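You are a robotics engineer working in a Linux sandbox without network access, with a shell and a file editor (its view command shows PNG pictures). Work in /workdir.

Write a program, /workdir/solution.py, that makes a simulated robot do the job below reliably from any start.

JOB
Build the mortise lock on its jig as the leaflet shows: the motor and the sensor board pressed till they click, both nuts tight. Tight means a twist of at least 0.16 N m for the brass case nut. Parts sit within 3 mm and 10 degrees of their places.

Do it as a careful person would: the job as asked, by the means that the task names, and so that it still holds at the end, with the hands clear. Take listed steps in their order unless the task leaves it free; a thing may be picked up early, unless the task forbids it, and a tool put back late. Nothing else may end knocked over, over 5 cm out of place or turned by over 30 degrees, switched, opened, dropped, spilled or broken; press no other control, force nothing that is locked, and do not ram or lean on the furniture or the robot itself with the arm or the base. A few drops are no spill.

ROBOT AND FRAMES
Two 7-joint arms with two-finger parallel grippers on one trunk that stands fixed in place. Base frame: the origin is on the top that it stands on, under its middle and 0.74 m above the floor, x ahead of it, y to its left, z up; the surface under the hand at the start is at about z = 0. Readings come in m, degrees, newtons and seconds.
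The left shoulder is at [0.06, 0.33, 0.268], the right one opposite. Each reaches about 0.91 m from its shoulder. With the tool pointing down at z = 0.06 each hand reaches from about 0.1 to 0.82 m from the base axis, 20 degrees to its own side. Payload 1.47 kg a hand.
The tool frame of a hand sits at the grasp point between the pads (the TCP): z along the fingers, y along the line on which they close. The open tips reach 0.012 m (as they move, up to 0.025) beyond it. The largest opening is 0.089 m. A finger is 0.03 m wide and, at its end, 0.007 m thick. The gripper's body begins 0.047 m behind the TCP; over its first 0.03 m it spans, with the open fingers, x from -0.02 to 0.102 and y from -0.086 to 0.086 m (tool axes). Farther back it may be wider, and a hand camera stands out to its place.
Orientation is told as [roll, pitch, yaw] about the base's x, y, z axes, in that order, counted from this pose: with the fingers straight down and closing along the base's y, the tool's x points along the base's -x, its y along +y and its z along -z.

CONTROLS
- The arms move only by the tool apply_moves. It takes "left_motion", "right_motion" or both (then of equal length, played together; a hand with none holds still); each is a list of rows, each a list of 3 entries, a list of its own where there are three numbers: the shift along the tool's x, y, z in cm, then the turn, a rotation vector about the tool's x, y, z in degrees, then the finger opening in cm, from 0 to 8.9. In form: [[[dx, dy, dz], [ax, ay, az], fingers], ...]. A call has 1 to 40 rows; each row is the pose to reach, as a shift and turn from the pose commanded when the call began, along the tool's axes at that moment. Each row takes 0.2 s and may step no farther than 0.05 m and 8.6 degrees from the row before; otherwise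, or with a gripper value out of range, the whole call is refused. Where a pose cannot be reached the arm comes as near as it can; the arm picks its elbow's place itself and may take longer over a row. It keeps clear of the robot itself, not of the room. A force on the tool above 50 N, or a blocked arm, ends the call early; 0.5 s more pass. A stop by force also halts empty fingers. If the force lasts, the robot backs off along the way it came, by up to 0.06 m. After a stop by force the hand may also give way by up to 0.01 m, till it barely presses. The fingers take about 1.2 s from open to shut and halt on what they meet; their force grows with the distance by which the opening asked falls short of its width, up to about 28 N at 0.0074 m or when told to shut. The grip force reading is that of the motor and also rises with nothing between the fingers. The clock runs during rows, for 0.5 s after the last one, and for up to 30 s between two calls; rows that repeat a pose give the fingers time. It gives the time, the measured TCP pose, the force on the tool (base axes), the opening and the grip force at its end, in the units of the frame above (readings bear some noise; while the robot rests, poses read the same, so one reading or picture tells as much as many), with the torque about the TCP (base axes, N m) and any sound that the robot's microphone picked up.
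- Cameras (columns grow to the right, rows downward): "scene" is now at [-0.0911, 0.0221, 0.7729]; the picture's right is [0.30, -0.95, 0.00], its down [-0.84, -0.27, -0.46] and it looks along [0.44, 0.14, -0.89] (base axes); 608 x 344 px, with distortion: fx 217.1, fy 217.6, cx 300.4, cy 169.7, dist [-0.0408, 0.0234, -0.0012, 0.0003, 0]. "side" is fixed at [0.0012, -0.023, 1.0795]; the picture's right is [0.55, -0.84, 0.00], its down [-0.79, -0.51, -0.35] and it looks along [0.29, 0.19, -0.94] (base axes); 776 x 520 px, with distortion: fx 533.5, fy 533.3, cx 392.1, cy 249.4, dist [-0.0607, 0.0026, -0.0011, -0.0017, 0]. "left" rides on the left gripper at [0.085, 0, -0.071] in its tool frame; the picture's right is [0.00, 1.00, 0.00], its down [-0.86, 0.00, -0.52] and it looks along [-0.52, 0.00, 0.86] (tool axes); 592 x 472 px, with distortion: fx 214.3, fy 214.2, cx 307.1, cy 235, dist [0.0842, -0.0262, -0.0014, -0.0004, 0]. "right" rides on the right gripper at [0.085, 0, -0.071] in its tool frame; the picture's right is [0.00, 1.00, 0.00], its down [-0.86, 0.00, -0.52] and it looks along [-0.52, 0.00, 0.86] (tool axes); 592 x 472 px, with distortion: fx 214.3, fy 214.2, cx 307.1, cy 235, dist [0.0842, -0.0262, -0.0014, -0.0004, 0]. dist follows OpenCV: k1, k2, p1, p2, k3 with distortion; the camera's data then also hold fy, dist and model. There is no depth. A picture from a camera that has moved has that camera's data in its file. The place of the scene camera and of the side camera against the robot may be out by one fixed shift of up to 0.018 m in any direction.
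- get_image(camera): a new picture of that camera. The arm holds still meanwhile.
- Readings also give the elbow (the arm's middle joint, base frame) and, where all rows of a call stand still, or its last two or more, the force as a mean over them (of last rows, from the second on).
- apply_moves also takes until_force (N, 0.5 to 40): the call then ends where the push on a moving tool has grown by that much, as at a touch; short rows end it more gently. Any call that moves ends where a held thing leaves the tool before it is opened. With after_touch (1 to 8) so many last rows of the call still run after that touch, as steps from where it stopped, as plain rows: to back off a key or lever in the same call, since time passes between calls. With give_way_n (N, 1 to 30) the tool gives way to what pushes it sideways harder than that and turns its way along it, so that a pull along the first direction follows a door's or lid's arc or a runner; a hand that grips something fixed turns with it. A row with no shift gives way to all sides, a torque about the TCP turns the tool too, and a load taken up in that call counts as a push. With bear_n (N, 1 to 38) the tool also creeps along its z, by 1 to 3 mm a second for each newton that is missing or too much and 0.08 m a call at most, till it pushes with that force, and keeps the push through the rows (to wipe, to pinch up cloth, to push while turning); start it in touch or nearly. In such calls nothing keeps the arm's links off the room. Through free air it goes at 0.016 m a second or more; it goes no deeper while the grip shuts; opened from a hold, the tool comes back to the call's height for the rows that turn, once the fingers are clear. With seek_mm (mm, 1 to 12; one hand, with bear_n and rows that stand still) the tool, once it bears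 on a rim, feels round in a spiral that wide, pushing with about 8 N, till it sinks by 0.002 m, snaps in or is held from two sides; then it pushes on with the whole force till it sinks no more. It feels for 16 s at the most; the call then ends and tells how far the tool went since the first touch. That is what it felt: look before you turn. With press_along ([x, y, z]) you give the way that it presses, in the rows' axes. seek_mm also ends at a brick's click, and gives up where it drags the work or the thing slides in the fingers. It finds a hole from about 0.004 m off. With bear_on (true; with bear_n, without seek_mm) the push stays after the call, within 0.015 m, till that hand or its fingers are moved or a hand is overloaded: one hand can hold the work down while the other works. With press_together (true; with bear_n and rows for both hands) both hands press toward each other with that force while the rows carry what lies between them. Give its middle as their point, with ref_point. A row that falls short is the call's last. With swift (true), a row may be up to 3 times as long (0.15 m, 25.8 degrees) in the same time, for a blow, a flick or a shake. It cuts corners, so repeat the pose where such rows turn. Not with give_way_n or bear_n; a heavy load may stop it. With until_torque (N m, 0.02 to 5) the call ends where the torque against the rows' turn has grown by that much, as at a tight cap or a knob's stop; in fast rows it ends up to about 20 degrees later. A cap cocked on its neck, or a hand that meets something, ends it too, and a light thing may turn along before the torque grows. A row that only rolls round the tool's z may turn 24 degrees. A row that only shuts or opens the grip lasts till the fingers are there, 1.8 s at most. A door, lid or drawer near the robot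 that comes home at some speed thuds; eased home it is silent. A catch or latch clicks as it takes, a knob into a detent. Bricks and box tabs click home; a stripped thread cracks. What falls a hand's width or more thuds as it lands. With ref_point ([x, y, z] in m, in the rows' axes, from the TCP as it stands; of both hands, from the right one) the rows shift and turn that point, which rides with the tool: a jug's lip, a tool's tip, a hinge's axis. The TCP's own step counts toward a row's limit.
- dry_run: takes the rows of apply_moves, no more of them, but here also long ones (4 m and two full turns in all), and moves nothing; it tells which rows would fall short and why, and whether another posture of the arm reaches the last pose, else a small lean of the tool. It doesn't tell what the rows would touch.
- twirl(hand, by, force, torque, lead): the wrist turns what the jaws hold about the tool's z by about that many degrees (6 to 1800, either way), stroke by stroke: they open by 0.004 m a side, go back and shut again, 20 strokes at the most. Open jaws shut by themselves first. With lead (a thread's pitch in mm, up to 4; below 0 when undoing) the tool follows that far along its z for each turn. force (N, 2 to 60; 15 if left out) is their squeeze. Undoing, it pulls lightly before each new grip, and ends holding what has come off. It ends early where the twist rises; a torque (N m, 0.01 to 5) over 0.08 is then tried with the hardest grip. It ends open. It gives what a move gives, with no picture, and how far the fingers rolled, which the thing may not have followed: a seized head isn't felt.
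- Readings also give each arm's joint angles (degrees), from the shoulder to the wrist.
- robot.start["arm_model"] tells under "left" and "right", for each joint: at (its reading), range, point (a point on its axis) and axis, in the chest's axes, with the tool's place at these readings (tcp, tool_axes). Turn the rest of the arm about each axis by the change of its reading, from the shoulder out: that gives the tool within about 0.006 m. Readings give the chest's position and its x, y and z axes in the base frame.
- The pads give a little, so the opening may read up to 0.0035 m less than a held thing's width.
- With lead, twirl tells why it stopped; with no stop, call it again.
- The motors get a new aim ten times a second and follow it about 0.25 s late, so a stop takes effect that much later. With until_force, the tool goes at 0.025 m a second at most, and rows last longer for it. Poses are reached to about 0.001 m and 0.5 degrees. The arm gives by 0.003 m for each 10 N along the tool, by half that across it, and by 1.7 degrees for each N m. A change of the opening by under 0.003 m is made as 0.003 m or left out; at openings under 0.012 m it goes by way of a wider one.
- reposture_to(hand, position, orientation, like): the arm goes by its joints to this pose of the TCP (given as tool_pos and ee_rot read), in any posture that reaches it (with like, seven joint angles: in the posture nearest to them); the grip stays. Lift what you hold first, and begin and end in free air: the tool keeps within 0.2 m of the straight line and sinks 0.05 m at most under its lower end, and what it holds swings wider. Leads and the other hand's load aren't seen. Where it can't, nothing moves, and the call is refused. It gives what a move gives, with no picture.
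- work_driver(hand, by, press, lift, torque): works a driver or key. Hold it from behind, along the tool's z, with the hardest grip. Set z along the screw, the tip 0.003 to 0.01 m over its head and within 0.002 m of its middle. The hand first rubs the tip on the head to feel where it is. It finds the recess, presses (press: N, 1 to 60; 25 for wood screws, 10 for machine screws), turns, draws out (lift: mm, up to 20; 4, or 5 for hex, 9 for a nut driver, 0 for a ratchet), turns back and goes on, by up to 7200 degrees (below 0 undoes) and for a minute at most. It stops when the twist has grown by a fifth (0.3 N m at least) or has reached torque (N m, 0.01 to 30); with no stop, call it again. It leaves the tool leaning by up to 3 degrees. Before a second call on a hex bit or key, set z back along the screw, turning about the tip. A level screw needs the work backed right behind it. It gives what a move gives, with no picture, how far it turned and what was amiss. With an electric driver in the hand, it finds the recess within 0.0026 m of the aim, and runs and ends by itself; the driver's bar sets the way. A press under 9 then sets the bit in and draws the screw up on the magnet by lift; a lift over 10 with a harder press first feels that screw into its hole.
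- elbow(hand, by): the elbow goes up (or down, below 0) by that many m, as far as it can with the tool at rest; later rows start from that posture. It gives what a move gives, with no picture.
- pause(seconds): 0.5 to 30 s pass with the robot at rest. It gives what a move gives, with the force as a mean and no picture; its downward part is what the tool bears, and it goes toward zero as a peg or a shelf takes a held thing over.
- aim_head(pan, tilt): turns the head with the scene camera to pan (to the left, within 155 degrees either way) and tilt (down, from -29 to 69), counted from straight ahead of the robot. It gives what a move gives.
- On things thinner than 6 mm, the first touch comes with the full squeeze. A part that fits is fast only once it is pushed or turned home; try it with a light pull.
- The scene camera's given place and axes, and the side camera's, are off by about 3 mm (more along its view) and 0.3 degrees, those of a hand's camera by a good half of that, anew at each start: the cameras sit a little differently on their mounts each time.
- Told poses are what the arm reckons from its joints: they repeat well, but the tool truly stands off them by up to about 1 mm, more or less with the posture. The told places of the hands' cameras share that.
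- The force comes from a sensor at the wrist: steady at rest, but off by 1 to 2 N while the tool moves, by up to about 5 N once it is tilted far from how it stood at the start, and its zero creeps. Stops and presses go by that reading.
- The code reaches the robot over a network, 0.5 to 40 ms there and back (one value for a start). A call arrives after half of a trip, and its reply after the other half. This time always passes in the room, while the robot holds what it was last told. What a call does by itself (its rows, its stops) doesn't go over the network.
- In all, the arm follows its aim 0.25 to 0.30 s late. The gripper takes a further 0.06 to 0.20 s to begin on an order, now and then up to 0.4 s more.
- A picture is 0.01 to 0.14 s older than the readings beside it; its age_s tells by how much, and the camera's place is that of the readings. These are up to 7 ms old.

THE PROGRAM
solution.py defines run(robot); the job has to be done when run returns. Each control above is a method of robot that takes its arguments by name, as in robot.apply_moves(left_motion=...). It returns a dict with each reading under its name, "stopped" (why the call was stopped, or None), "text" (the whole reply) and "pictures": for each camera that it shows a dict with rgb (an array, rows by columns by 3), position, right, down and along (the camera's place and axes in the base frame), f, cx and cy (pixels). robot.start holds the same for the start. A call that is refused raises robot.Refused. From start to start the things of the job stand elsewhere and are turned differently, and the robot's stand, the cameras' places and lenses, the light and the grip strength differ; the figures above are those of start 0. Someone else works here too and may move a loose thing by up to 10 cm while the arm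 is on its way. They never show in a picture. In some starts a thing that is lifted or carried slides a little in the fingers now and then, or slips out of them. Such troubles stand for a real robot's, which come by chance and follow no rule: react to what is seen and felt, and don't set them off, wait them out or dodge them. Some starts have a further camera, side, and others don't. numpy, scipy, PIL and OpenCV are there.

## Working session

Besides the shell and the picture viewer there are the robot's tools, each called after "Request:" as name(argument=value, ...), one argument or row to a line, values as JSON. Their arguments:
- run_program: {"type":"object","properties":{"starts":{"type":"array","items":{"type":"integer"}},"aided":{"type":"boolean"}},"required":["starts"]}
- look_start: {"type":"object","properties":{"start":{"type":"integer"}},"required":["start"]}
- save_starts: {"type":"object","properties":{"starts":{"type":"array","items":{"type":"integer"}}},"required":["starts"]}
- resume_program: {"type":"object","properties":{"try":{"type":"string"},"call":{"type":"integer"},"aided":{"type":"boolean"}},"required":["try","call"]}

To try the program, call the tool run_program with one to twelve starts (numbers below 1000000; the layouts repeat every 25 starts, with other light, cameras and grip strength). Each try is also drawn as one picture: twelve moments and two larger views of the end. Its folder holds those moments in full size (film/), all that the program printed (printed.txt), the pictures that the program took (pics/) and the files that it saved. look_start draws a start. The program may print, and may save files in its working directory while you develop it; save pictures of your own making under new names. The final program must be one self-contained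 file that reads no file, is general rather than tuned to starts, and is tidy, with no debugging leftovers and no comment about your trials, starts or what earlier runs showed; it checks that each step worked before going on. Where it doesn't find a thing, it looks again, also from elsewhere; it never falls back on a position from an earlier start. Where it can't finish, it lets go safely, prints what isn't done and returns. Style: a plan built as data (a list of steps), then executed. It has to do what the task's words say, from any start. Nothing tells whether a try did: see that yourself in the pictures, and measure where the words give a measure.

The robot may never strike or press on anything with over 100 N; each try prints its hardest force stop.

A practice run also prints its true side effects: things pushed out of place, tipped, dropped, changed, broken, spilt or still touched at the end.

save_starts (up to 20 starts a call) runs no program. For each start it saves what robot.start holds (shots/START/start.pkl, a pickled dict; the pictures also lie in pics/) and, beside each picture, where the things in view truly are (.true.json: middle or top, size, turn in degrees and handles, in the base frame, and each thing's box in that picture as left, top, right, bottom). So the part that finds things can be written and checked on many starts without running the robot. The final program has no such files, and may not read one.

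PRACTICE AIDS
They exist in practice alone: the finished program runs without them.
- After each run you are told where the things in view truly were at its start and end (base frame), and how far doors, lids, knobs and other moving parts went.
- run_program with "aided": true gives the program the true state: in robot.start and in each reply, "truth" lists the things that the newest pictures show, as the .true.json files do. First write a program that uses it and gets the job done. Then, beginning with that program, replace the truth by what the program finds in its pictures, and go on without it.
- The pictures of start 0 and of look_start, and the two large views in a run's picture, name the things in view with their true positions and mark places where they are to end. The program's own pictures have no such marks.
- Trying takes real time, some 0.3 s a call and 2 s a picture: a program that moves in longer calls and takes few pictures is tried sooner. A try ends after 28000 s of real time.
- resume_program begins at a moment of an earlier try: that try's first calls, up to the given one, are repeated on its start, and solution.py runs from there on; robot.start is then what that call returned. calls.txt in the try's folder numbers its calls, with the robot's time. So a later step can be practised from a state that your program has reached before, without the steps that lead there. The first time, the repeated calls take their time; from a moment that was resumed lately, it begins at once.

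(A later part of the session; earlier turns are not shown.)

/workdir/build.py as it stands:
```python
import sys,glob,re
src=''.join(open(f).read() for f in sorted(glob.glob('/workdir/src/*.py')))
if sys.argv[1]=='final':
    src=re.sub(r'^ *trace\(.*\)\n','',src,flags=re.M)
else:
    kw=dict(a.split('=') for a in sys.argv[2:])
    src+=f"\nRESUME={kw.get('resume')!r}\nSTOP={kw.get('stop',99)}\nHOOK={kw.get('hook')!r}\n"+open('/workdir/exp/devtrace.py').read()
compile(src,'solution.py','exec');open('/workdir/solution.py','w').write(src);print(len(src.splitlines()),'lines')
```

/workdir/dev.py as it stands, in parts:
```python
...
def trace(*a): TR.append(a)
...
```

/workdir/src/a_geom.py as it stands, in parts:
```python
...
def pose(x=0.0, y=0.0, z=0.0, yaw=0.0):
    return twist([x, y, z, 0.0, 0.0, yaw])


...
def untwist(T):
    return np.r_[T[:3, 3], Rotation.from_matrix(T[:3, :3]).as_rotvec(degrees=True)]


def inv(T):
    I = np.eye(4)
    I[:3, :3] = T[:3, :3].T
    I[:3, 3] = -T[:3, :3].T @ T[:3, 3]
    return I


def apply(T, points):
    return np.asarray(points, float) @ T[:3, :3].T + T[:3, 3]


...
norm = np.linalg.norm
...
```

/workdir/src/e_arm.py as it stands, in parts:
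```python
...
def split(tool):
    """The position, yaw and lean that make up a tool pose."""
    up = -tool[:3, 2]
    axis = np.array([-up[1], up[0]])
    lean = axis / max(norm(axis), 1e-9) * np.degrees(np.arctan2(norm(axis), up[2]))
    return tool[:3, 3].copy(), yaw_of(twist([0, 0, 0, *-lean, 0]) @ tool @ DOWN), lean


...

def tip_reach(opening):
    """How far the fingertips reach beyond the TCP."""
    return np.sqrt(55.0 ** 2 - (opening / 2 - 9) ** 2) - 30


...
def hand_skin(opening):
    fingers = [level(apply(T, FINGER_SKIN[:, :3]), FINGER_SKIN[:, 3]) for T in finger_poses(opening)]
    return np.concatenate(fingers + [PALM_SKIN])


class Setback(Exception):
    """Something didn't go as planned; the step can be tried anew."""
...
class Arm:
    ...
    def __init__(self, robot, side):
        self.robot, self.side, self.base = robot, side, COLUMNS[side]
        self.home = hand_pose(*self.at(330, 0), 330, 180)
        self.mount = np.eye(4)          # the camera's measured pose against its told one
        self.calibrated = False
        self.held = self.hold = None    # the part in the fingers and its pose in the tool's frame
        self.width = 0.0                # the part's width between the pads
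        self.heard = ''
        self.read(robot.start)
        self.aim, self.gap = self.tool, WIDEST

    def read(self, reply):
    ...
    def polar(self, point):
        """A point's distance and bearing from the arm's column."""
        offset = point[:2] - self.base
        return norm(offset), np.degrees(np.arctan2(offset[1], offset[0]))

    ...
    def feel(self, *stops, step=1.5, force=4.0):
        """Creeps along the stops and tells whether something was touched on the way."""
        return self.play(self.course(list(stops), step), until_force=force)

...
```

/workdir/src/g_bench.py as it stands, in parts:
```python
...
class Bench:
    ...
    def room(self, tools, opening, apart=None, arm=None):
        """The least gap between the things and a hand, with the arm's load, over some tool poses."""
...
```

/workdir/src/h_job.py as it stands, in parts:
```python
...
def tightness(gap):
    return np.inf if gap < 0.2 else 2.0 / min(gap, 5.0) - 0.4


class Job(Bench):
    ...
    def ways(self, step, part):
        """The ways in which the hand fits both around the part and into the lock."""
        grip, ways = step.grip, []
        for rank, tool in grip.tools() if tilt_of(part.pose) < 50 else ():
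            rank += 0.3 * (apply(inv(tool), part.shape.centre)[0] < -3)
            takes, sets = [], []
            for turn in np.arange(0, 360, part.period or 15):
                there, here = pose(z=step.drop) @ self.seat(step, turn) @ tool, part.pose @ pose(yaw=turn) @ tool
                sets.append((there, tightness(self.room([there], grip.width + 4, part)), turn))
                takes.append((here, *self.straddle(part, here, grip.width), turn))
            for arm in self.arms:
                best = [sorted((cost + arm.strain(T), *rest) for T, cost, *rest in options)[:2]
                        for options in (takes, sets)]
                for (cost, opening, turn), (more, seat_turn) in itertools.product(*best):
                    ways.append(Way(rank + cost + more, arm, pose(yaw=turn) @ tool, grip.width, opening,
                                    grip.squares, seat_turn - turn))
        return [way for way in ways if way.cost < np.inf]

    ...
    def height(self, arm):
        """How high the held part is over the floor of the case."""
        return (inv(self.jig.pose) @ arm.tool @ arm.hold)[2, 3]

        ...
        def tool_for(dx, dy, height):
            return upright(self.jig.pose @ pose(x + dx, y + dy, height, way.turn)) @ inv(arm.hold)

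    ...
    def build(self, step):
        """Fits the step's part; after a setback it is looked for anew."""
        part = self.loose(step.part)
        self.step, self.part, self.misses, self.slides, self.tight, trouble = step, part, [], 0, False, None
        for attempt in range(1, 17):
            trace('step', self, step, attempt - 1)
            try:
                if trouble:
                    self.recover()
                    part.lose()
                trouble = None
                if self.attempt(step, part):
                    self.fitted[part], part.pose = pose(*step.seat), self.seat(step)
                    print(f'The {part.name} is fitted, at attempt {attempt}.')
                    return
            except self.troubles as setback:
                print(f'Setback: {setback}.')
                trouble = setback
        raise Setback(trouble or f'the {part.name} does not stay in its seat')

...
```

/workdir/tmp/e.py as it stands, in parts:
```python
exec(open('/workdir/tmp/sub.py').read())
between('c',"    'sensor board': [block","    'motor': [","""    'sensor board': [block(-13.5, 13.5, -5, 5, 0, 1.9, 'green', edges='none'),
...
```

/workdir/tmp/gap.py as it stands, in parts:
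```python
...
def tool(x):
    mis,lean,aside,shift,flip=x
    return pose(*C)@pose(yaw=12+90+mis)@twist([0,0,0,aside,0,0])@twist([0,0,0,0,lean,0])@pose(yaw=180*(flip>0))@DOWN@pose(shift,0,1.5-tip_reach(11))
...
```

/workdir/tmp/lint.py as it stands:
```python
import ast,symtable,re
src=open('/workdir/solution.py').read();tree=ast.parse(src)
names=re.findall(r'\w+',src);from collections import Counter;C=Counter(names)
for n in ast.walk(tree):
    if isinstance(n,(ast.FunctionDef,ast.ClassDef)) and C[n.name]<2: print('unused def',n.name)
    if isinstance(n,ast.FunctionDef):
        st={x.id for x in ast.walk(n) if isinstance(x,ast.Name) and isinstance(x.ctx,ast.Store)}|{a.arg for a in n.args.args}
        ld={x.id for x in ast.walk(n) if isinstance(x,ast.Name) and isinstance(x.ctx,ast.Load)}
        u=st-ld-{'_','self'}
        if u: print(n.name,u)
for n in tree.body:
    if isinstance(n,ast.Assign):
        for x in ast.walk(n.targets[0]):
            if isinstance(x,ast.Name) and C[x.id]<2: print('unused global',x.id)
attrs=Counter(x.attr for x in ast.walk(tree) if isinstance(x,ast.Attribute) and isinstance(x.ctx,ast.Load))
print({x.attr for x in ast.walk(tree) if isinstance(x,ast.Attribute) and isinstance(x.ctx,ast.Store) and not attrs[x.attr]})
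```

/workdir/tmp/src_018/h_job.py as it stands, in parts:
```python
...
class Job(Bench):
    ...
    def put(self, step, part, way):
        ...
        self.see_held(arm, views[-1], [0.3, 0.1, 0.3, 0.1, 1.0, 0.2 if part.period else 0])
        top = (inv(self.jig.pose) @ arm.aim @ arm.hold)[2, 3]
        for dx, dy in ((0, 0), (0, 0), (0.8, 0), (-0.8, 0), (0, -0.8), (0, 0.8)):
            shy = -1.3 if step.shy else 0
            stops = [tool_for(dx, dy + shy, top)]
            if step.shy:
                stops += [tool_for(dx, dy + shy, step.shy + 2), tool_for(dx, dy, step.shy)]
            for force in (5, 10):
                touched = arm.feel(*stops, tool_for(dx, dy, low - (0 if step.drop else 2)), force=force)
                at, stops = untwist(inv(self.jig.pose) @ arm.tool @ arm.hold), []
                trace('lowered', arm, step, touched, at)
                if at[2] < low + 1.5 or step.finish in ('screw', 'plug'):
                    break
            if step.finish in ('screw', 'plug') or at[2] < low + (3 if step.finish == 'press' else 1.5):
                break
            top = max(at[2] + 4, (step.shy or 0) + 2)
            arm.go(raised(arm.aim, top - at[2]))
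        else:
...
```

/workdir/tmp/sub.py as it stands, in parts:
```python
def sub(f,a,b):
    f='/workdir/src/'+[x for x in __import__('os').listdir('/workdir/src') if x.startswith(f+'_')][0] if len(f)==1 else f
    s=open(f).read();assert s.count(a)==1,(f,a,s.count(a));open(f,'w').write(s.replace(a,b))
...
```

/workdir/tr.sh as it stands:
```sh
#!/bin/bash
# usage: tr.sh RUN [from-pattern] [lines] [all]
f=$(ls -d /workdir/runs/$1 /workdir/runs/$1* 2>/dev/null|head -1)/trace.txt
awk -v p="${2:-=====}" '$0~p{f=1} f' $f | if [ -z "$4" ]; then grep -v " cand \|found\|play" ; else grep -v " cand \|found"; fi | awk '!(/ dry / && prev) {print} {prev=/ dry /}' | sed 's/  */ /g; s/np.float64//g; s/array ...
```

```bash
cd /workdir && W=300 ./tr.sh 043_start22 "=====" 60 all | grep -v "play [a-z]* [0-9]* \[" | head -50
```

```text
[364 0s] ===== 6 copper tumbler 0 cpu 1
[375 361s] examined copper tumbler [380. 280.15 41.9 ] worth 0.55 m 0.69 s 2.08 c 0.86 sh 1.90 su 0.67 [388.67 336.37 9.1 21.84 -91.08] err [ 0.01 -0.44 -0.17 -0.08 21. ] TRUE [(([388., 339., 11.]), 21)] next [0.48, 0.47]
[376 361s] way left cost 5.47 open 35.9 [366.93 339.18 25.83 179.08 21.84] [ 285.22 167.61 50.66 -179.92 0. ]
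[381 378s] play left 5 {'until_force': 4.0} [364.2 339.5 32.1 178.99 22.03] miss [-0.2 -0.18 -0.38 0.05] F [0. 0.2 0.5] w 35.6
[382 379s] play left 5 {'until_force': 4.0} stopped in row 5 (left hand): the force on the tool changed by as much as was asked; the c [366.6 339.6 29.1 179.01 21.92] miss [ 0.91 -0.37 -3.17 0.05] F [-0.7 0.2 1.3] w 35.6
[382 379s] ===== 6 copper tumbler 1 cpu 11
[389 386s] note repostured [0.0, -29.2, 0.1, 127.5, 0.1, 81.6, -0.1] None
[402 400s] examined copper tumbler [388.01 338.56 10.83] worth 0.60 m 0.67 s 2.08 c 0.90 sh 1.66 su 0.80 [388.89 336.68 8.95 21.12 -91.22] err [ 0.26 -0.09 -0.35 -0.22 21. ] TRUE [(([388., 339., 11.]), 21)] next [0.45, 0.45]
[403 400s] way left cost 10.58 open 35.9 [367.4 339.89 25.92 179.16 21.12] [ 285.22 167.61 50.66 -179.92 0. ]
[408 416s] play left 5 {'until_force': 4.0} [365.1 340.8 32.5 179.27 21.22] miss [ 0.21 -0.63 -0.57 -0.13] F [0.1 0. 0.2] w 36.0
[409 417s] play left 5 {'until_force': 4.0} stopped in row 5 (left hand): the force on the tool changed by as much as was asked; the c [367.3 340.7 29.3 179.29 21.11] miss [ 1.11 -0.69 -3.22 -0.13] F [-1.4 -0.1 2.9] w 36.0
[410 419s] gripped 0.0 of 25.9 [-2.2 1.3 6.1] 21.7
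[410 419s] ===== 6 copper tumbler 2 cpu 20
[418 426s] note repostured [-0.3, -29.0, 0.0, 127.4, 0.3, 81.8, -0.5] None
[431 441s] examined copper tumbler [388.26 338.91 10.65] worth 0.48 m 0.64 s 2.01 c 0.85 sh 1.75 su 0.68 [388.77 328.58 9.31 22.08 -96.18] err [ 0.3 -0.16 0.01 -0.18 22. ] TRUE [(([388., 331., 11.]), 22)] next [0.43, 0.42]
[432 441s] way left cost 1.83 open 18.0 [454.71 565.54 80.77 92.91 0. ] [454.71 565.54 110.77 92.91 0. ]
[441 461s] see bar m 0.63 c 0.41 [454.42 566.57 8. 0. -1.42] d [-0. 0. 0. 0. 0. -0.01] err [ 0.42 0.57 0. 90.58 0. ]
[442 463s] play left 8 {'until_force': 4.0} [454.3 566.9 87. 88.6 0.14] miss [-0.33 0.13 -0.23 -0.02] F [0.2 0.3 0.2] w 18.0
[443 465s] play left 5 {'until_force': 4.0} [454.4 566.9 81.5 88.6 0.1] miss [-0.33 0.03 -0.73 -0.02] F [0.5 0.2 0.5] w 18.0
[444 466s] gripped 7.9 of 8 [0.4 0.4 0.7] 28.2
[445 466s] held m 0.31 n 80 [ 0.05 -0.01 0. -0. -0. -0.35] err [ 0.41 0.6 -0. 89.95 0. ]
[446 467s] play left 2 {'until_force': 12} [454.2 566.9 89.4 88.6 0.1] miss [-0.22 0.22 -0.41 -0.02] F [ 0.3 0.3 -0.1] w 7.9
[448 468s] way left cost 19.13 open 0.0 [346.49 341.71 50.63 58.05 52.91] [346.49 341.71 80.63 58.05 52.91]
[451 503s] play left 7 {'until_force': 4.0} [341.1 347.2 56.4 58.15 53.24] miss [-0.18 -0. 0.33 -0.08] F [0.5 0.6 0.3] w 7.9
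[452 505s] play left 7 {'until_force': 4.0} [346.1 341.8 50.3 58.15 53.24] miss [ 0.1 0.51 -0.08 -0.08] F [ 0.3 0.4 -0.1] w 7.9
[453 510s] play left 21 {'until_force': 3} [346.6 402.5 51.2 58.07 52.93] miss [-0.35 -0.54 -0.51 0.03] F [ 0. -0.8 1. ] w 7.9
[457 516s] play left 8 {'until_force': 4.0} [454.6 566.7 86.9 88.5 0.14] miss [-0.04 -0.18 0.09 0.08] F [0.6 1.1 0.8] w 7.9
[458 517s] play left 4 {'until_force': 4.0} [454.6 567. 81.2 88.5 0.1] miss [-0.33 -0.18 -0.21 0.08] F [0.2 0.4 1.1] w 7.9
[461 521s] ===== 6 copper tumbler 3 cpu 77
[467 528s] note repostured [0.2, -29.1, -0.2, 127.4, -0.1, 81.7, 0.1] None
```

```bash
cd /workdir && sed -n 429,440p runs/038_start22/calls.txt; cat > solution.py <<'E'
def run(robot):
    print({k: v for k, v in robot.start.items() if k.startswith('left') or k == 'stopped'})
    r = robot.get_image(camera='left')
    print([t for t in r.get('truth', []) if 'copper' in t['name']])
E
```

```text
429 470.8 s get_image
430 476.3 s dry_run
431 478.0 s apply_moves
432 478.1 s dry_run
433 481.7 s apply_moves
434 482.5 s elbow
435 484.1 s apply_moves
436 485.4 s apply_moves
437 486.6 s apply_moves
438 487.5 s apply_moves
439 487.5 s dry_run
440 489.3 s apply_moves
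```

Request:
resume_program(
  try="038_start22",
  call=437,
  aided=true,
)

```text
start 22: the program ran to its end; ended at 487 s after 1 calls; force stops 1, the hardest at 50 N; side effects: none; picture: runs/044_start22/film.png
truly, at the start (base frame, m): brass latch bolt middle [0.259, 0.34, 0.009], turned 166.0 degrees; red bolt spring middle [0.348, 0.456, 0.006], turned 97.0 degrees; bronze follower middle [0.196, 0.18, 0.01], turned -128.0 degrees; steel dead bolt middle [0.205, 0.492, 0.009], turned -25.0 degrees; brass tumbler plate middle [0.428, 0.339, 0.018], turned -92.0 degrees; blue tumbler plate middle [0.43, 0.391, 0.018], turned -92.0 degrees; copper tumbler plate middle [0.432, 0.443, 0.018], turned -92.0 degrees; large white gear middle [0.169, 0.098, 0.008], turned 66.0 degrees; small black gear middle [0.19, -0.039, 0.008], turned -22.0 degrees; yellow spacer sleeve middle [0.183, 0.329, 0.01], turned 152.0 degrees; yellow spacer sleeve middle [0.25, 0.408, 0.01], turned -87.0 degrees; mortise case cover middle [0.438, -0.177, 0.014], turned -180.0 degrees; square handle bar middle [0.454, 0.566, 0.04], turned -92.0 degrees; brass case nut middle [0.425, 0.132, 0.009], turned -100.0 degrees; brass case nut middle [0.376, -0.074, 0.009], turned 164.0 degrees; worm drive motor middle [0.076, -0.14, 0.008], turned -115.0 degrees
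truly, at the end (base frame, m): brass latch bolt middle [0.321, 0.24, 0.024], turned -90.0 degrees; red bolt spring middle [0.276, 0.239, 0.021], turned 90.0 degrees; bronze follower middle [0.303, 0.219, 0.025], turned -90.0 degrees; steel dead bolt middle [0.309, 0.166, 0.024], turned -90.0 degrees; brass tumbler plate middle [0.3, 0.168, 0.021], turned -90.0 degrees; blue tumbler plate middle [0.3, 0.168, 0.025], turned -90.0 degrees; copper tumbler plate middle [0.389, 0.332, 0.011], turned -100.0 degrees; large white gear middle [0.169, 0.098, 0.008], turned 66.0 degrees; small black gear middle [0.19, -0.039, 0.008], turned -22.0 degrees; yellow spacer sleeve middle [0.183, 0.329, 0.01], turned 152.0 degrees; yellow spacer sleeve middle [0.25, 0.408, 0.01], turned -87.0 degrees; mortise case cover middle [0.438, -0.177, 0.014], turned -180.0 degrees; square handle bar middle [0.454, 0.566, 0.04], turned -92.0 degrees; brass case nut middle [0.425, 0.132, 0.009], turned -100.0 degrees; brass case nut middle [0.376, -0.074, 0.009], turned 164.0 degrees; worm drive motor middle [0.076, -0.14, 0.008], turned -115.0 degrees
{'stopped': 'stopped in row 1 (left hand): the force on the tool passed its limit at 50 N (the readings are from after the stop); the commanded pose is now the measured one', 'left_tool_pos': [0.3665, 0.3368, 0.031], 'left_ee_rot': [1.4, 22.1, 172.6], 'left_ft_force': [0.6, 0.3, 0.3], 'left_mean force': [-1.66, 0.55, 5.49], 'left_moment': [-0.03, 0.1, -0.03], 'left_opening': 0.0, 'left_grip_force': 22.7, 'left_joint angles': [-21.5, -2.8, 33.1, 160.8, 117.8, 1.4, -113.4], 'left_elbow': [0.0978, 0.3139, 0.5629], "left joints allow a turn about the tool's z of": [60.0, -290.0]}
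[{'name': 'copper tumbler plate', 'centre': [0.389, 0.332, 0.011], 'size': [0.026, 0.048, 0.004], 'yaw': -100.0, 'tilt': 22, 'foot_top_z': [0.0, 0.022]}]
```

```bash
cd /workdir && python - <<'E'
import glob,re,collections
import numpy as np
C=collections.Counter();tot=0
for f in sorted(glob.glob('runs/0[34]*/trace.txt')):
    for l in open(f,errors='ignore'):
        if ' play ' in l and 'until_force' in l and 'stopped' not in l:
            m=re.search(r'miss \[([^\]]*)\]',l)
            if not m: continue
            v=np.array(m.group(1).split(),float);tot+=1
            if np.linalg.norm(v[:3])>3.5 or abs(v[3])>2.5:
                C[f]+=1
                if C[f]<=2: print(f[5:16],re.sub(' +',' ',l)[:200].strip())
print(tot,C)
E
grep -n "def strain" -A14 src/e_arm.py; grep -n "def play" -A24 src/e_arm.py; grep -n "def straddle" -A9 src/h_job.py; grep -n "def travel" -A12 src/g_bench.py; cat tmp/sub.py
```

```text
031_start32 [266 240s] play left 12 {'until_force': 4.0} [135.6 255.8 37.3 -53.23 59.5 ] miss [ 0.41 1.03 -9.41 -0.22] F [-0.7 -0.2 0.1] w 37.7
031_start32 [267 242s] play left 15 {'until_force': 4.0} [135.6 255.7 37.3 -53.23 59.5 ] miss [ 0.37 0.97 -21.22 -0.22] F [-0.7 -0.2 0.1] w 37.7
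032_start32 [244 234s] play left 12 {'until_force': 4.0} [132.9 252.2 37.8 -58.42 59.9 ] miss [ 0.96 0.05 -10.01 -0.08] F [-0.6 -0.4 0.4] w 37.7
032_start32 [245 235s] play left 15 {'until_force': 4.0} [132.9 252.1 37.8 -58.42 59.9 ] miss [ 0.92 -0. -22.08 -0.08] F [-0.6 -0.2 0.3] w 37.7
034_start56 [210 230s] play left 5 {'until_force': 4.0} [ 209.5 279.2 31.8 -145.21 15. ] miss [ 0.42 -0.15 -3.64 -0.01] F [-0.3 0.1 0.1] w 34.3
041_start20 [142 180s] play left 24 {'until_force': 5} [230. 239. 78.3 179.6 0.14] miss [ 1.01 0.37 -32.4 0.08] F [0. 0.2 0.1] w 11.2
041_start20 [143 181s] play left 22 {'until_force': 10} [230. 239. 78.3 179.6 0.14] miss [ 1.01 0.37 -32.4 0.08] F [0. 0.1 0.3] w 11.2
1261 Counter({'runs/041_start20/trace.txt': 80, 'runs/031_start32/trace.txt': 16, 'runs/032_start32/trace.txt': 2, 'runs/034_start56/trace.txt': 1})
117:    def strain(self, tool):
118-        """A cost for how hard a pose is to reach."""
119-        distance, wrist = self.polar(tool[:3, 3])[0], self.wrist(tool)
120-        end, guards = min(wrist, 360 - wrist), apply(tool, GUARDS[:, :3])[:, :2]
121-        spare = (cdist(list(COLUMNS.values()), guards) - GUARDS[:, 3]).min()
122-        if distance > 800 or end < 8 or spare < -10:
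123-            return np.inf
124-        return (distance / 400 + max(45 - end, 0) / 15 + max(260 - distance, 0) * max(100 - end, 0) / 2000
125-                + max(12 - spare, 0) / 5 + max(self.polar(apply(tool, [0, 0, -400]))[0] - 700, 0) / 25)
126-
127-    @property
128-    def span(self):
129-        return self.width if self.held else self.gap
130-
131-    def at(self, distance, bearing):
167:    def play(self, poses, **guard):
168-        """Runs through the poses and tells whether a guard ended the move."""
169-        for first in range(0, len(poses), 40):
170-            batch = poses[first:first + 40]
171-            stopped = self.read(self.robot.apply_moves(**self.rows(batch), **guard))['stopped']
172-            miss = untwist(inv(batch[-1]) @ self.tool)
173-            off = norm(miss[:3]) > 5 or norm(miss[3:]) > 3
174-            if guard and stopped:
175-                self.aim = min(self.course(batch, 0.25), key=lambda T: norm((T - self.tool)[:3, 3]))
176-            else:
177-                self.aim = self.tool if stopped or off else batch[-1] @ twist(0.3 * miss)
178-            trace('play', self, len(batch), guard, stopped, miss)
179-            if self.held and not max(self.width - 4, SHUT) < self.opening < self.width + 4:
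180-                raise Setback(f'the {self.held.name} slipped in the fingers')
181-            if guard and stopped:
182-                return True
183-            if stopped or (off and not guard):
184-                raise Setback(f'the {self.side} arm did not get through: {stopped}')
185-        return False
186-
187-    def go(self, *stops, step=40.0):
188-        poses = self.course(list(stops), step)
189-        self.play(poses + poses[-1:])
190-
191-    def feel(self, *stops, step=1.5, force=4.0):
39:    def straddle(self, part, tool, width):
40-        """The cost of bringing the open fingers down around a part, and the opening for it."""
41-        tools = [tool @ pose(z=-back) for back in ((2,) if tool[2, 2] < -0.99 else (2, 25, 60))]
42-        offsets = (untwist(inv(tool) @ miss) * [1, 1, 1, 0.5, 0.5, 0.5] for miss in self.misses)
43-        failed = sum(max(1 - norm(offset) / 20, 0) for offset in offsets)
44-        return min((tightness(self.room(tools, width + spare, part) - 0.5) + cost + 2 * failed, width + spare)
45-                   for spare, cost in ((10, 0), (5, 0.6)))
46-
47-    def ways(self, step, part):
48-        """The ways in which the hand fits both around the part and into the lock."""
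67:    def travel(self, arm, goal):
68-        self.take_turn(arm)
69-        before = arm.wrist(arm.aim)
70-        stops = next((stops for stops in self.paths(arm, arm.aim, goal) if arm.reaches(stops)), None)
71-        if stops is None:
72-            raise NoWay(f'there is no free way for the {arm.side} hand')
73-        arm.go(*stops)
74-        if abs(arm.wrist(goal) - before) > 40:
75-            arm.lift_elbow()
76-
77-    def take_turn(self, arm):
78-        """Parks the other arm, so that only one is over the table."""
79-        if self.working not in (None, arm):
def sub(f,a,b):
    f='/workdir/src/'+[x for x in __import__('os').listdir('/workdir/src') if x.startswith(f+'_')][0] if len(f)==1 else f
    s=open(f).read();assert s.count(a)==1,(f,a,s.count(a));open(f,'w').write(s.replace(a,b))
def between(f,a,z,b):
    f='/workdir/src/'+[x for x in __import__('os').listdir('/workdir/src') if x.startswith(f+'_')][0] if len(f)==1 else f
    s=open(f).read();assert s.count(a)==1,(f,a,s.count(a));i=s.index(a);j=s.index(z,i+1) if z else len(s);open(f,'w').write(s[:i]+b+s[j:])
```

```bash
cd /workdir && python - <<'E'
exec(open('/workdir/tmp/sub.py').read())
sub('e','''def tip_reach(opening):''','''def likeness(tool, others, span):
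    """How many of some poses are about the same as a tool pose, each counted from 0 to 1."""
    return sum(max(1 - norm(untwist(inv(tool) @ T) * [1, 1, 1, 0.5, 0.5, 0.5]) / span, 0) for T in others)


def tip_reach(opening):''')
sub('e','''        self.heard = ''
        self.read(robot.start)''','''        self.heard = ''
        self.shortfalls = []            # poses that it has lately failed to get to
        self.read(robot.start)''')
sub('e','''        return (distance / 400 + max(45 - end, 0) / 15 + max(260 - distance, 0) * max(100 - end, 0) / 2000
                + max(12 - spare, 0) / 5 + max(self.polar(apply(tool, [0, 0, -400]))[0] - 700, 0) / 25)
''','''        joint = apply(tool, [0, 0, -270])
        stretch = np.hypot(self.polar(joint)[0] - 76, joint[2] - 268)       # from the shoulder to the wrist
        return (distance / 400 + max(45 - end, 0) / 15 + max(260 - distance, 0) * max(100 - end, 0) / 2000
                + max(12 - spare, 0) / 5 + max(self.polar(apply(tool, [0, 0, -400]))[0] - 700, 0) / 25
                + max(150 - stretch, 0) / 5 + 4 * likeness(tool, self.shortfalls, 80))
''')
sub('e','''            if guard and stopped:
                return True
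            if stopped or (off and not guard):''','''            if guard and stopped:
                return True
            if off:
                self.shortfalls.append(batch[-1])
            if stopped or (off and not guard):''')
sub('g','''        if stops is None:
            raise NoWay''','''        if stops is None:
            arm.shortfalls.append(goal)
            raise NoWay''')
sub('h','''        tools = [tool @ pose(z=-back) for back in ((2,) if tool[2, 2] < -0.99 else (2, 25, 60))]
        offsets = (untwist(inv(tool) @ miss) * [1, 1, 1, 0.5, 0.5, 0.5] for miss in self.misses)
        failed = sum(max(1 - norm(offset) / 20, 0) for offset in offsets)
        return min((tightness(self.room(tools, width + spare, part) - 0.5) + cost + 2 * failed, width + spare)
''','''        if apply(tool, hand_skin(width)[:, :3])[:, 2].min() < -1.5:
            return np.inf, width
        tools = [tool @ pose(z=-back) for back in ((2,) if tool[2, 2] < -0.99 else (2, 25, 60))]
        failed = likeness(tool, self.misses, 20)
        return min((tightness(self.room(tools, width + spare, part) - 0.5) + cost + 2 * failed, width + spare)
''')
sub('h',"for attempt in range(1, 17):","""for arm in self.arms:
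            arm.shortfalls = []
        for attempt in range(1, 25):""")
E
grep -n "for force in (5, 10)" -A10 src/h_job.py
python - <<'E'
L=[l.split() for l in open('/workdir/runs/038_start18/calls.txt')]
ab={'apply_moves':'m','get_image':'I','elbow':'e','dry_run':'d','twirl':'T','reposture_to':'R'}
out='';prev=0
for l in L[80:260]:
    n,t,k=int(l[0]),float(l[1]),l[3]
    if k=='get_image': out+=f' I{n}@{t:.0f}'
    elif k=='apply_moves': out+=f' m{t-prev:.1f}'
    else: out+=ab.get(k,k)
    prev=t
print(out)
E
./tr.sh 041_start18 "=====" 16 | cut -c1-220
```

```text
288:            for force in (5, 10):
289-                arm.feel(*stops, tool_for(dx, dy, low - (0 if step.drop else 2)), force=force)
290-                trace('lowered', arm, step, bool(arm.reply['stopped']), untwist(inv(self.jig.pose) @ arm.tool @ arm.hold))
291-                if self.height(arm) < low + step.proud:
292-                    return
293-                stops = []
294-            top = max(self.height(arm) + 4, (step.shy or 0) + 4)
295-            arm.go(pose(z=top - self.height(arm)) @ arm.aim)
296-        raise Setback(f'the {arm.held.name} does not go into its seat')
297-
298-    def place(self, arm, step, part):
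e I82@89d m3.2e I86@94d m3.1e I90@98d m5.2ed m1.7dd m5.3e I100@123d m1.8 I103@125 m2.2 m1.6 m1.2 m1.5d m1.6 m1.6 m1.9d m2.4 I114@139d m3.6e I118@144d m3.6e I122@148d m1.6 I125@153d m3.2e I129@157d m3.2e I133@161d m1.6dd m2.0 I139@175d m1.9 I142@177 m2.9 m1.7 m1.4 m1.0d m1.5 m2.0d m1.9e I153@191d m3.2e I157@195d m3.2e I161@199d m1.7dd m5.4e I168@214d m1.2 I171@215ddd m1.4 I176@217d m1.2 I179@218 m2.2 m1.4 m1.4 I183@223 m1.0 m1.2dd m1.2 m1.6 m1.5 m4.8 m1.4d m1.8 m2.0 m1.5 m1.0 m1.4 m1.2 m1.8d m1.4 I203@271d m3.2e I207@275d m3.2e I211@280d m1.8dd m2.4e I218@293d m1.1 I221@294 m2.1 m1.6 m1.4 I225@299 m1.0 m1.2dd m1.5 I231@304 m2.0 m2.0 m1.0 m1.4 m1.1d m0.9dd m1.4 I242@314d m1.3 I245@315 m2.3 m1.6 m1.4 I249@321 m1.0 m1.2dd m2.7 I255@326d m1.1 I258@327 m5.5 m1.0
[90 105s] ===== 0 spring 0 cpu 33
[94 135s] way left cost 3.04 open 20.9 [524.77 463.93 28.37 66.6 15. ] [524.77 463.93 58.37 66.6 15. ]
[103 145s] see spring m 0.85 c 0.79 [524.96 465.39 0. 0. 155.8 ] d [-0.01 -0.06 0. -0. 0. 0.07] err [-0.04 -0.61 -0.5 -0.2 0. ]
[106 151s] gripped 11.2 of 10.899140554346387 [ 0. -0.1 -0.2] 27.8
[107 151s] held m 0.74 n 35 [-0.07 0. -0. 0. 0. 0.36] err [-0.72 -0.68 -0.48 -0.54 1. ]
[113 157s] vacant 581 taken 0.00
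[115 161s] laid early 0.2 [332.55 467.25 0.22 0.18 179.87] hand [332.6 466.2 28.4 90.4 15.1]
[118 165s] ===== 0 spring 1 cpu 41
[119 165s] way left cost 3.74 open 20.8 [332.44 462.92 27.08 90. 0. ] [279.42 238.84 42.08 179.95 0. ]
[127 168s] see spring m 0.85 c 0.79 [ 332.11 467.32 -0. 0. -179.79] d [ 0. -0. -0. 0. 0. 0.01] err [ 0.11 -0.68 -0.5 -0.79 0. ]
[130 174s] gripped 11.2 of 10.8 [ 0.4 -0.1 0.2] 27.9
[131 174s] held m 0.56 n 27 [-0.07 -0. -0. 0. -0. 0.04] err [-0.24 -0.62 -0.5 0.36 1. ]
[141 182s] jig m 0.74 [303.73 168.88 15.13 -0.27 0.08 -90.16]
[141 182s] held m 0.34 n 54 [-0.02 -0. -0.02 0. -0.05 0. ] err [-0.53 -0.41 -0.49 -0.34 1. ]
[141 182s] slid? 0.34 -> 0.80 px 1.4 [-0.01 0.03 -1.38 -0. 2.37 -0.11]
[142 188s] lowered False [-0.57 0.05 4.01 0.15 -0. -0.18] [ 0.3 0.1 -0.2]
```

```bash
cd /workdir && python - <<'E'
exec(open('/workdir/tmp/sub.py').read())
sub('h','''                arm.feel(*stops, tool_for(dx, dy, low - (0 if step.drop else 2)), force=force)
''','''                touched = arm.feel(*stops, tool_for(dx, dy, low - (0 if step.drop else 2)), force=force)
''')
sub('h','''                    return
                stops = []
''','''                    return
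                if not touched and self.height(arm) > low + 5:
                    raise Setback(f'the {arm.side} arm does not reach down to the seat')
                stops = []
''')
E
sed -n 103,108p runs/038_start18/calls.txt; cat > solution.py <<'E'
def run(robot):
    print({k: v for k, v in robot.start.items() if k.startswith('left') or k == 'stopped'})
    r = robot.get_image(camera='left')
    print([t for t in r.get('truth', []) if 'spring' in t['name']])
    robot.pause(seconds=3)
    r = robot.get_image(camera='left')
    print([t for t in r.get('truth', []) if 'spring' in t['name']])
E
```

```text
103 125.0 s get_image
104 127.2 s apply_moves
105 128.8 s apply_moves
106 130.0 s apply_moves
107 131.5 s apply_moves
108 131.6 s dry_run
```

Request:
resume_program(
  try="038_start18",
  call=106,
  aided=true,
)

```text
start 18: the program ran to its end; ended at 134 s after 3 calls; force stops 0; side effects: none; picture: runs/045_start18/film.png
truly, at the start (base frame, m): brass latch bolt middle [0.259, 0.374, 0.009], turned -167.0 degrees; red bolt spring middle [0.525, 0.466, 0.006], turned 156.0 degrees; bronze follower middle [0.305, 0.568, 0.01], turned -136.0 degrees; steel dead bolt middle [0.436, 0.657, 0.009], turned -102.0 degrees; brass tumbler plate middle [0.415, 0.352, 0.018], turned -90.0 degrees; blue tumbler plate middle [0.415, 0.404, 0.018], turned -90.0 degrees; copper tumbler plate middle [0.415, 0.456, 0.018], turned -90.0 degrees; large white gear middle [0.147, 0.121, 0.008], turned -145.0 degrees; small black gear middle [0.37, -0.119, 0.008], turned -124.0 degrees; yellow spacer sleeve middle [0.45, 0.299, 0.01], turned 108.0 degrees; yellow spacer sleeve middle [0.524, 0.544, 0.01], turned 69.0 degrees; mortise case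 cover middle [0.488, -0.173, 0.014], turned -108.0 degrees; square handle bar middle [0.433, 0.58, 0.04], turned -90.0 degrees; brass case nut middle [0.312, -0.026, 0.009], turned -155.0 degrees; brass case nut middle [0.362, -0.015, 0.009], turned -10.0 degrees; worm drive motor middle [0.151, 0.037, 0.008], turned -140.0 degrees
truly, at the end (base frame, m): brass latch bolt middle [0.259, 0.374, 0.009], turned -167.0 degrees; red bolt spring middle [0.463, 0.504, 0.006], turned -22.0 degrees; bronze follower middle [0.305, 0.568, 0.01], turned -136.0 degrees; steel dead bolt middle [0.436, 0.657, 0.009], turned -102.0 degrees; brass tumbler plate middle [0.415, 0.352, 0.018], turned -90.0 degrees; blue tumbler plate middle [0.415, 0.404, 0.018], turned -90.0 degrees; copper tumbler plate middle [0.415, 0.456, 0.018], turned -90.0 degrees; large white gear middle [0.147, 0.121, 0.008], turned -145.0 degrees; small black gear middle [0.37, -0.119, 0.008], turned -124.0 degrees; yellow spacer sleeve middle [0.45, 0.299, 0.01], turned 108.0 degrees; yellow spacer sleeve middle [0.524, 0.544, 0.01], turned 69.0 degrees; mortise case cover middle [0.488, -0.173, 0.014], turned -108.0 degrees; square handle bar middle [0.433, 0.58, 0.04], turned -90.0 degrees; brass case nut middle [0.312, -0.026, 0.009], turned -155.0 degrees; brass case nut middle [0.362, -0.015, 0.009], turned -10.0 degrees; worm drive motor middle [0.151, 0.037, 0.008], turned -140.0 degrees
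{'stopped': None, 'left_tool_pos': [0.5252, 0.4642, 0.0285], 'left_ee_rot': [0.0, -15.0, 65.9], 'left_ft_force': [0.1, 0.4, -0.5], 'left_mean force': [0.01, 0.45, -0.43], 'left_moment': [-0.06, -0.01, 0.0], 'left_opening': 0.0, 'left_grip_force': 22.0, 'left_joint angles': [-3.0, 19.5, -11.2, 132.9, -24.0, 20.5, -105.4], 'left_elbow': [0.205, 0.348, 0.527], "left joints allow a turn about the tool's z of": [80.0, -340.0]}
[{'name': 'red bolt spring', 'centre': [0.463, 0.504, 0.006], 'size': [0.011, 0.026, 0.011], 'yaw': -22.0, 'tilt': 150, 'foot_top_z': [-0.002, 0.013]}]
[{'name': 'red bolt spring', 'centre': [0.463, 0.504, 0.006], 'size': [0.011, 0.026, 0.011], 'yaw': -22.0, 'tilt': 150, 'foot_top_z': [-0.002, 0.013]}]
```

Request:
resume_program(
  try="038_start18",
  call=103,
  aided=true,
)

```text
start 18: the program ran to its end; ended at 129 s after 3 calls; force stops 0; side effects: none; picture: runs/046_start18/film.png
truly, at the start (base frame, m): brass latch bolt middle [0.259, 0.374, 0.009], turned -167.0 degrees; red bolt spring middle [0.525, 0.466, 0.006], turned 156.0 degrees; bronze follower middle [0.305, 0.568, 0.01], turned -136.0 degrees; steel dead bolt middle [0.436, 0.657, 0.009], turned -102.0 degrees; brass tumbler plate middle [0.415, 0.352, 0.018], turned -90.0 degrees; blue tumbler plate middle [0.415, 0.404, 0.018], turned -90.0 degrees; copper tumbler plate middle [0.415, 0.456, 0.018], turned -90.0 degrees; large white gear middle [0.147, 0.121, 0.008], turned -145.0 degrees; small black gear middle [0.37, -0.119, 0.008], turned -124.0 degrees; yellow spacer sleeve middle [0.45, 0.299, 0.01], turned 108.0 degrees; yellow spacer sleeve middle [0.524, 0.544, 0.01], turned 69.0 degrees; mortise case cover middle [0.488, -0.173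, 0.014], turned -108.0 degrees; square handle bar middle [0.433, 0.58, 0.04], turned -90.0 degrees; brass case nut middle [0.312, -0.026, 0.009], turned -155.0 degrees; brass case nut middle [0.362, -0.015, 0.009], turned -10.0 degrees; worm drive motor middle [0.151, 0.037, 0.008], turned -140.0 degrees
truly, at the end (base frame, m): brass latch bolt middle [0.259, 0.374, 0.009], turned -167.0 degrees; red bolt spring middle [0.463, 0.504, 0.006], turned -22.0 degrees; bronze follower middle [0.305, 0.568, 0.01], turned -136.0 degrees; steel dead bolt middle [0.436, 0.657, 0.009], turned -102.0 degrees; brass tumbler plate middle [0.415, 0.352, 0.018], turned -90.0 degrees; blue tumbler plate middle [0.415, 0.404, 0.018], turned -90.0 degrees; copper tumbler plate middle [0.415, 0.456, 0.018], turned -90.0 degrees; large white gear middle [0.147, 0.121, 0.008], turned -145.0 degrees; small black gear middle [0.37, -0.119, 0.008], turned -124.0 degrees; yellow spacer sleeve middle [0.45, 0.299, 0.01], turned 108.0 degrees; yellow spacer sleeve middle [0.524, 0.544, 0.01], turned 69.0 degrees; mortise case cover middle [0.488, -0.173, 0.014], turned -108.0 degrees; square handle bar middle [0.433, 0.58, 0.04], turned -90.0 degrees; brass case nut middle [0.312, -0.026, 0.009], turned -155.0 degrees; brass case nut middle [0.362, -0.015, 0.009], turned -10.0 degrees; worm drive motor middle [0.151, 0.037, 0.008], turned -140.0 degrees
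{'stopped': None, 'left_tool_pos': [0.5218, 0.4565, 0.0584], 'left_ee_rot': [0.0, -15.0, 66.4], 'left_ft_force': [0.0, 0.2, -0.4], 'left_moment': [-0.03, -0.01, -0.01], 'left_opening': 0.0213, 'left_grip_force': 0.0, 'left_joint angles': [-2.2, 14.2, -10.7, 133.8, -22.9, 25.1, -105.7], 'left_elbow': [0.181, 0.344, 0.5388]}
[{'name': 'red bolt spring', 'centre': [0.463, 0.504, 0.006], 'size': [0.011, 0.026, 0.011], 'yaw': -22.0, 'tilt': 150, 'foot_top_z': [-0.002, 0.013]}]
[{'name': 'red bolt spring', 'centre': [0.463, 0.504, 0.006], 'size': [0.011, 0.026, 0.011], 'yaw': -22.0, 'tilt': 150, 'foot_top_z': [-0.002, 0.013]}]
```

```bash
cd /workdir && python build.py dev && python tmp/lint.py
```

```text
2208 lines
_candidates {'row'}
unused def __getattr__
set()
```

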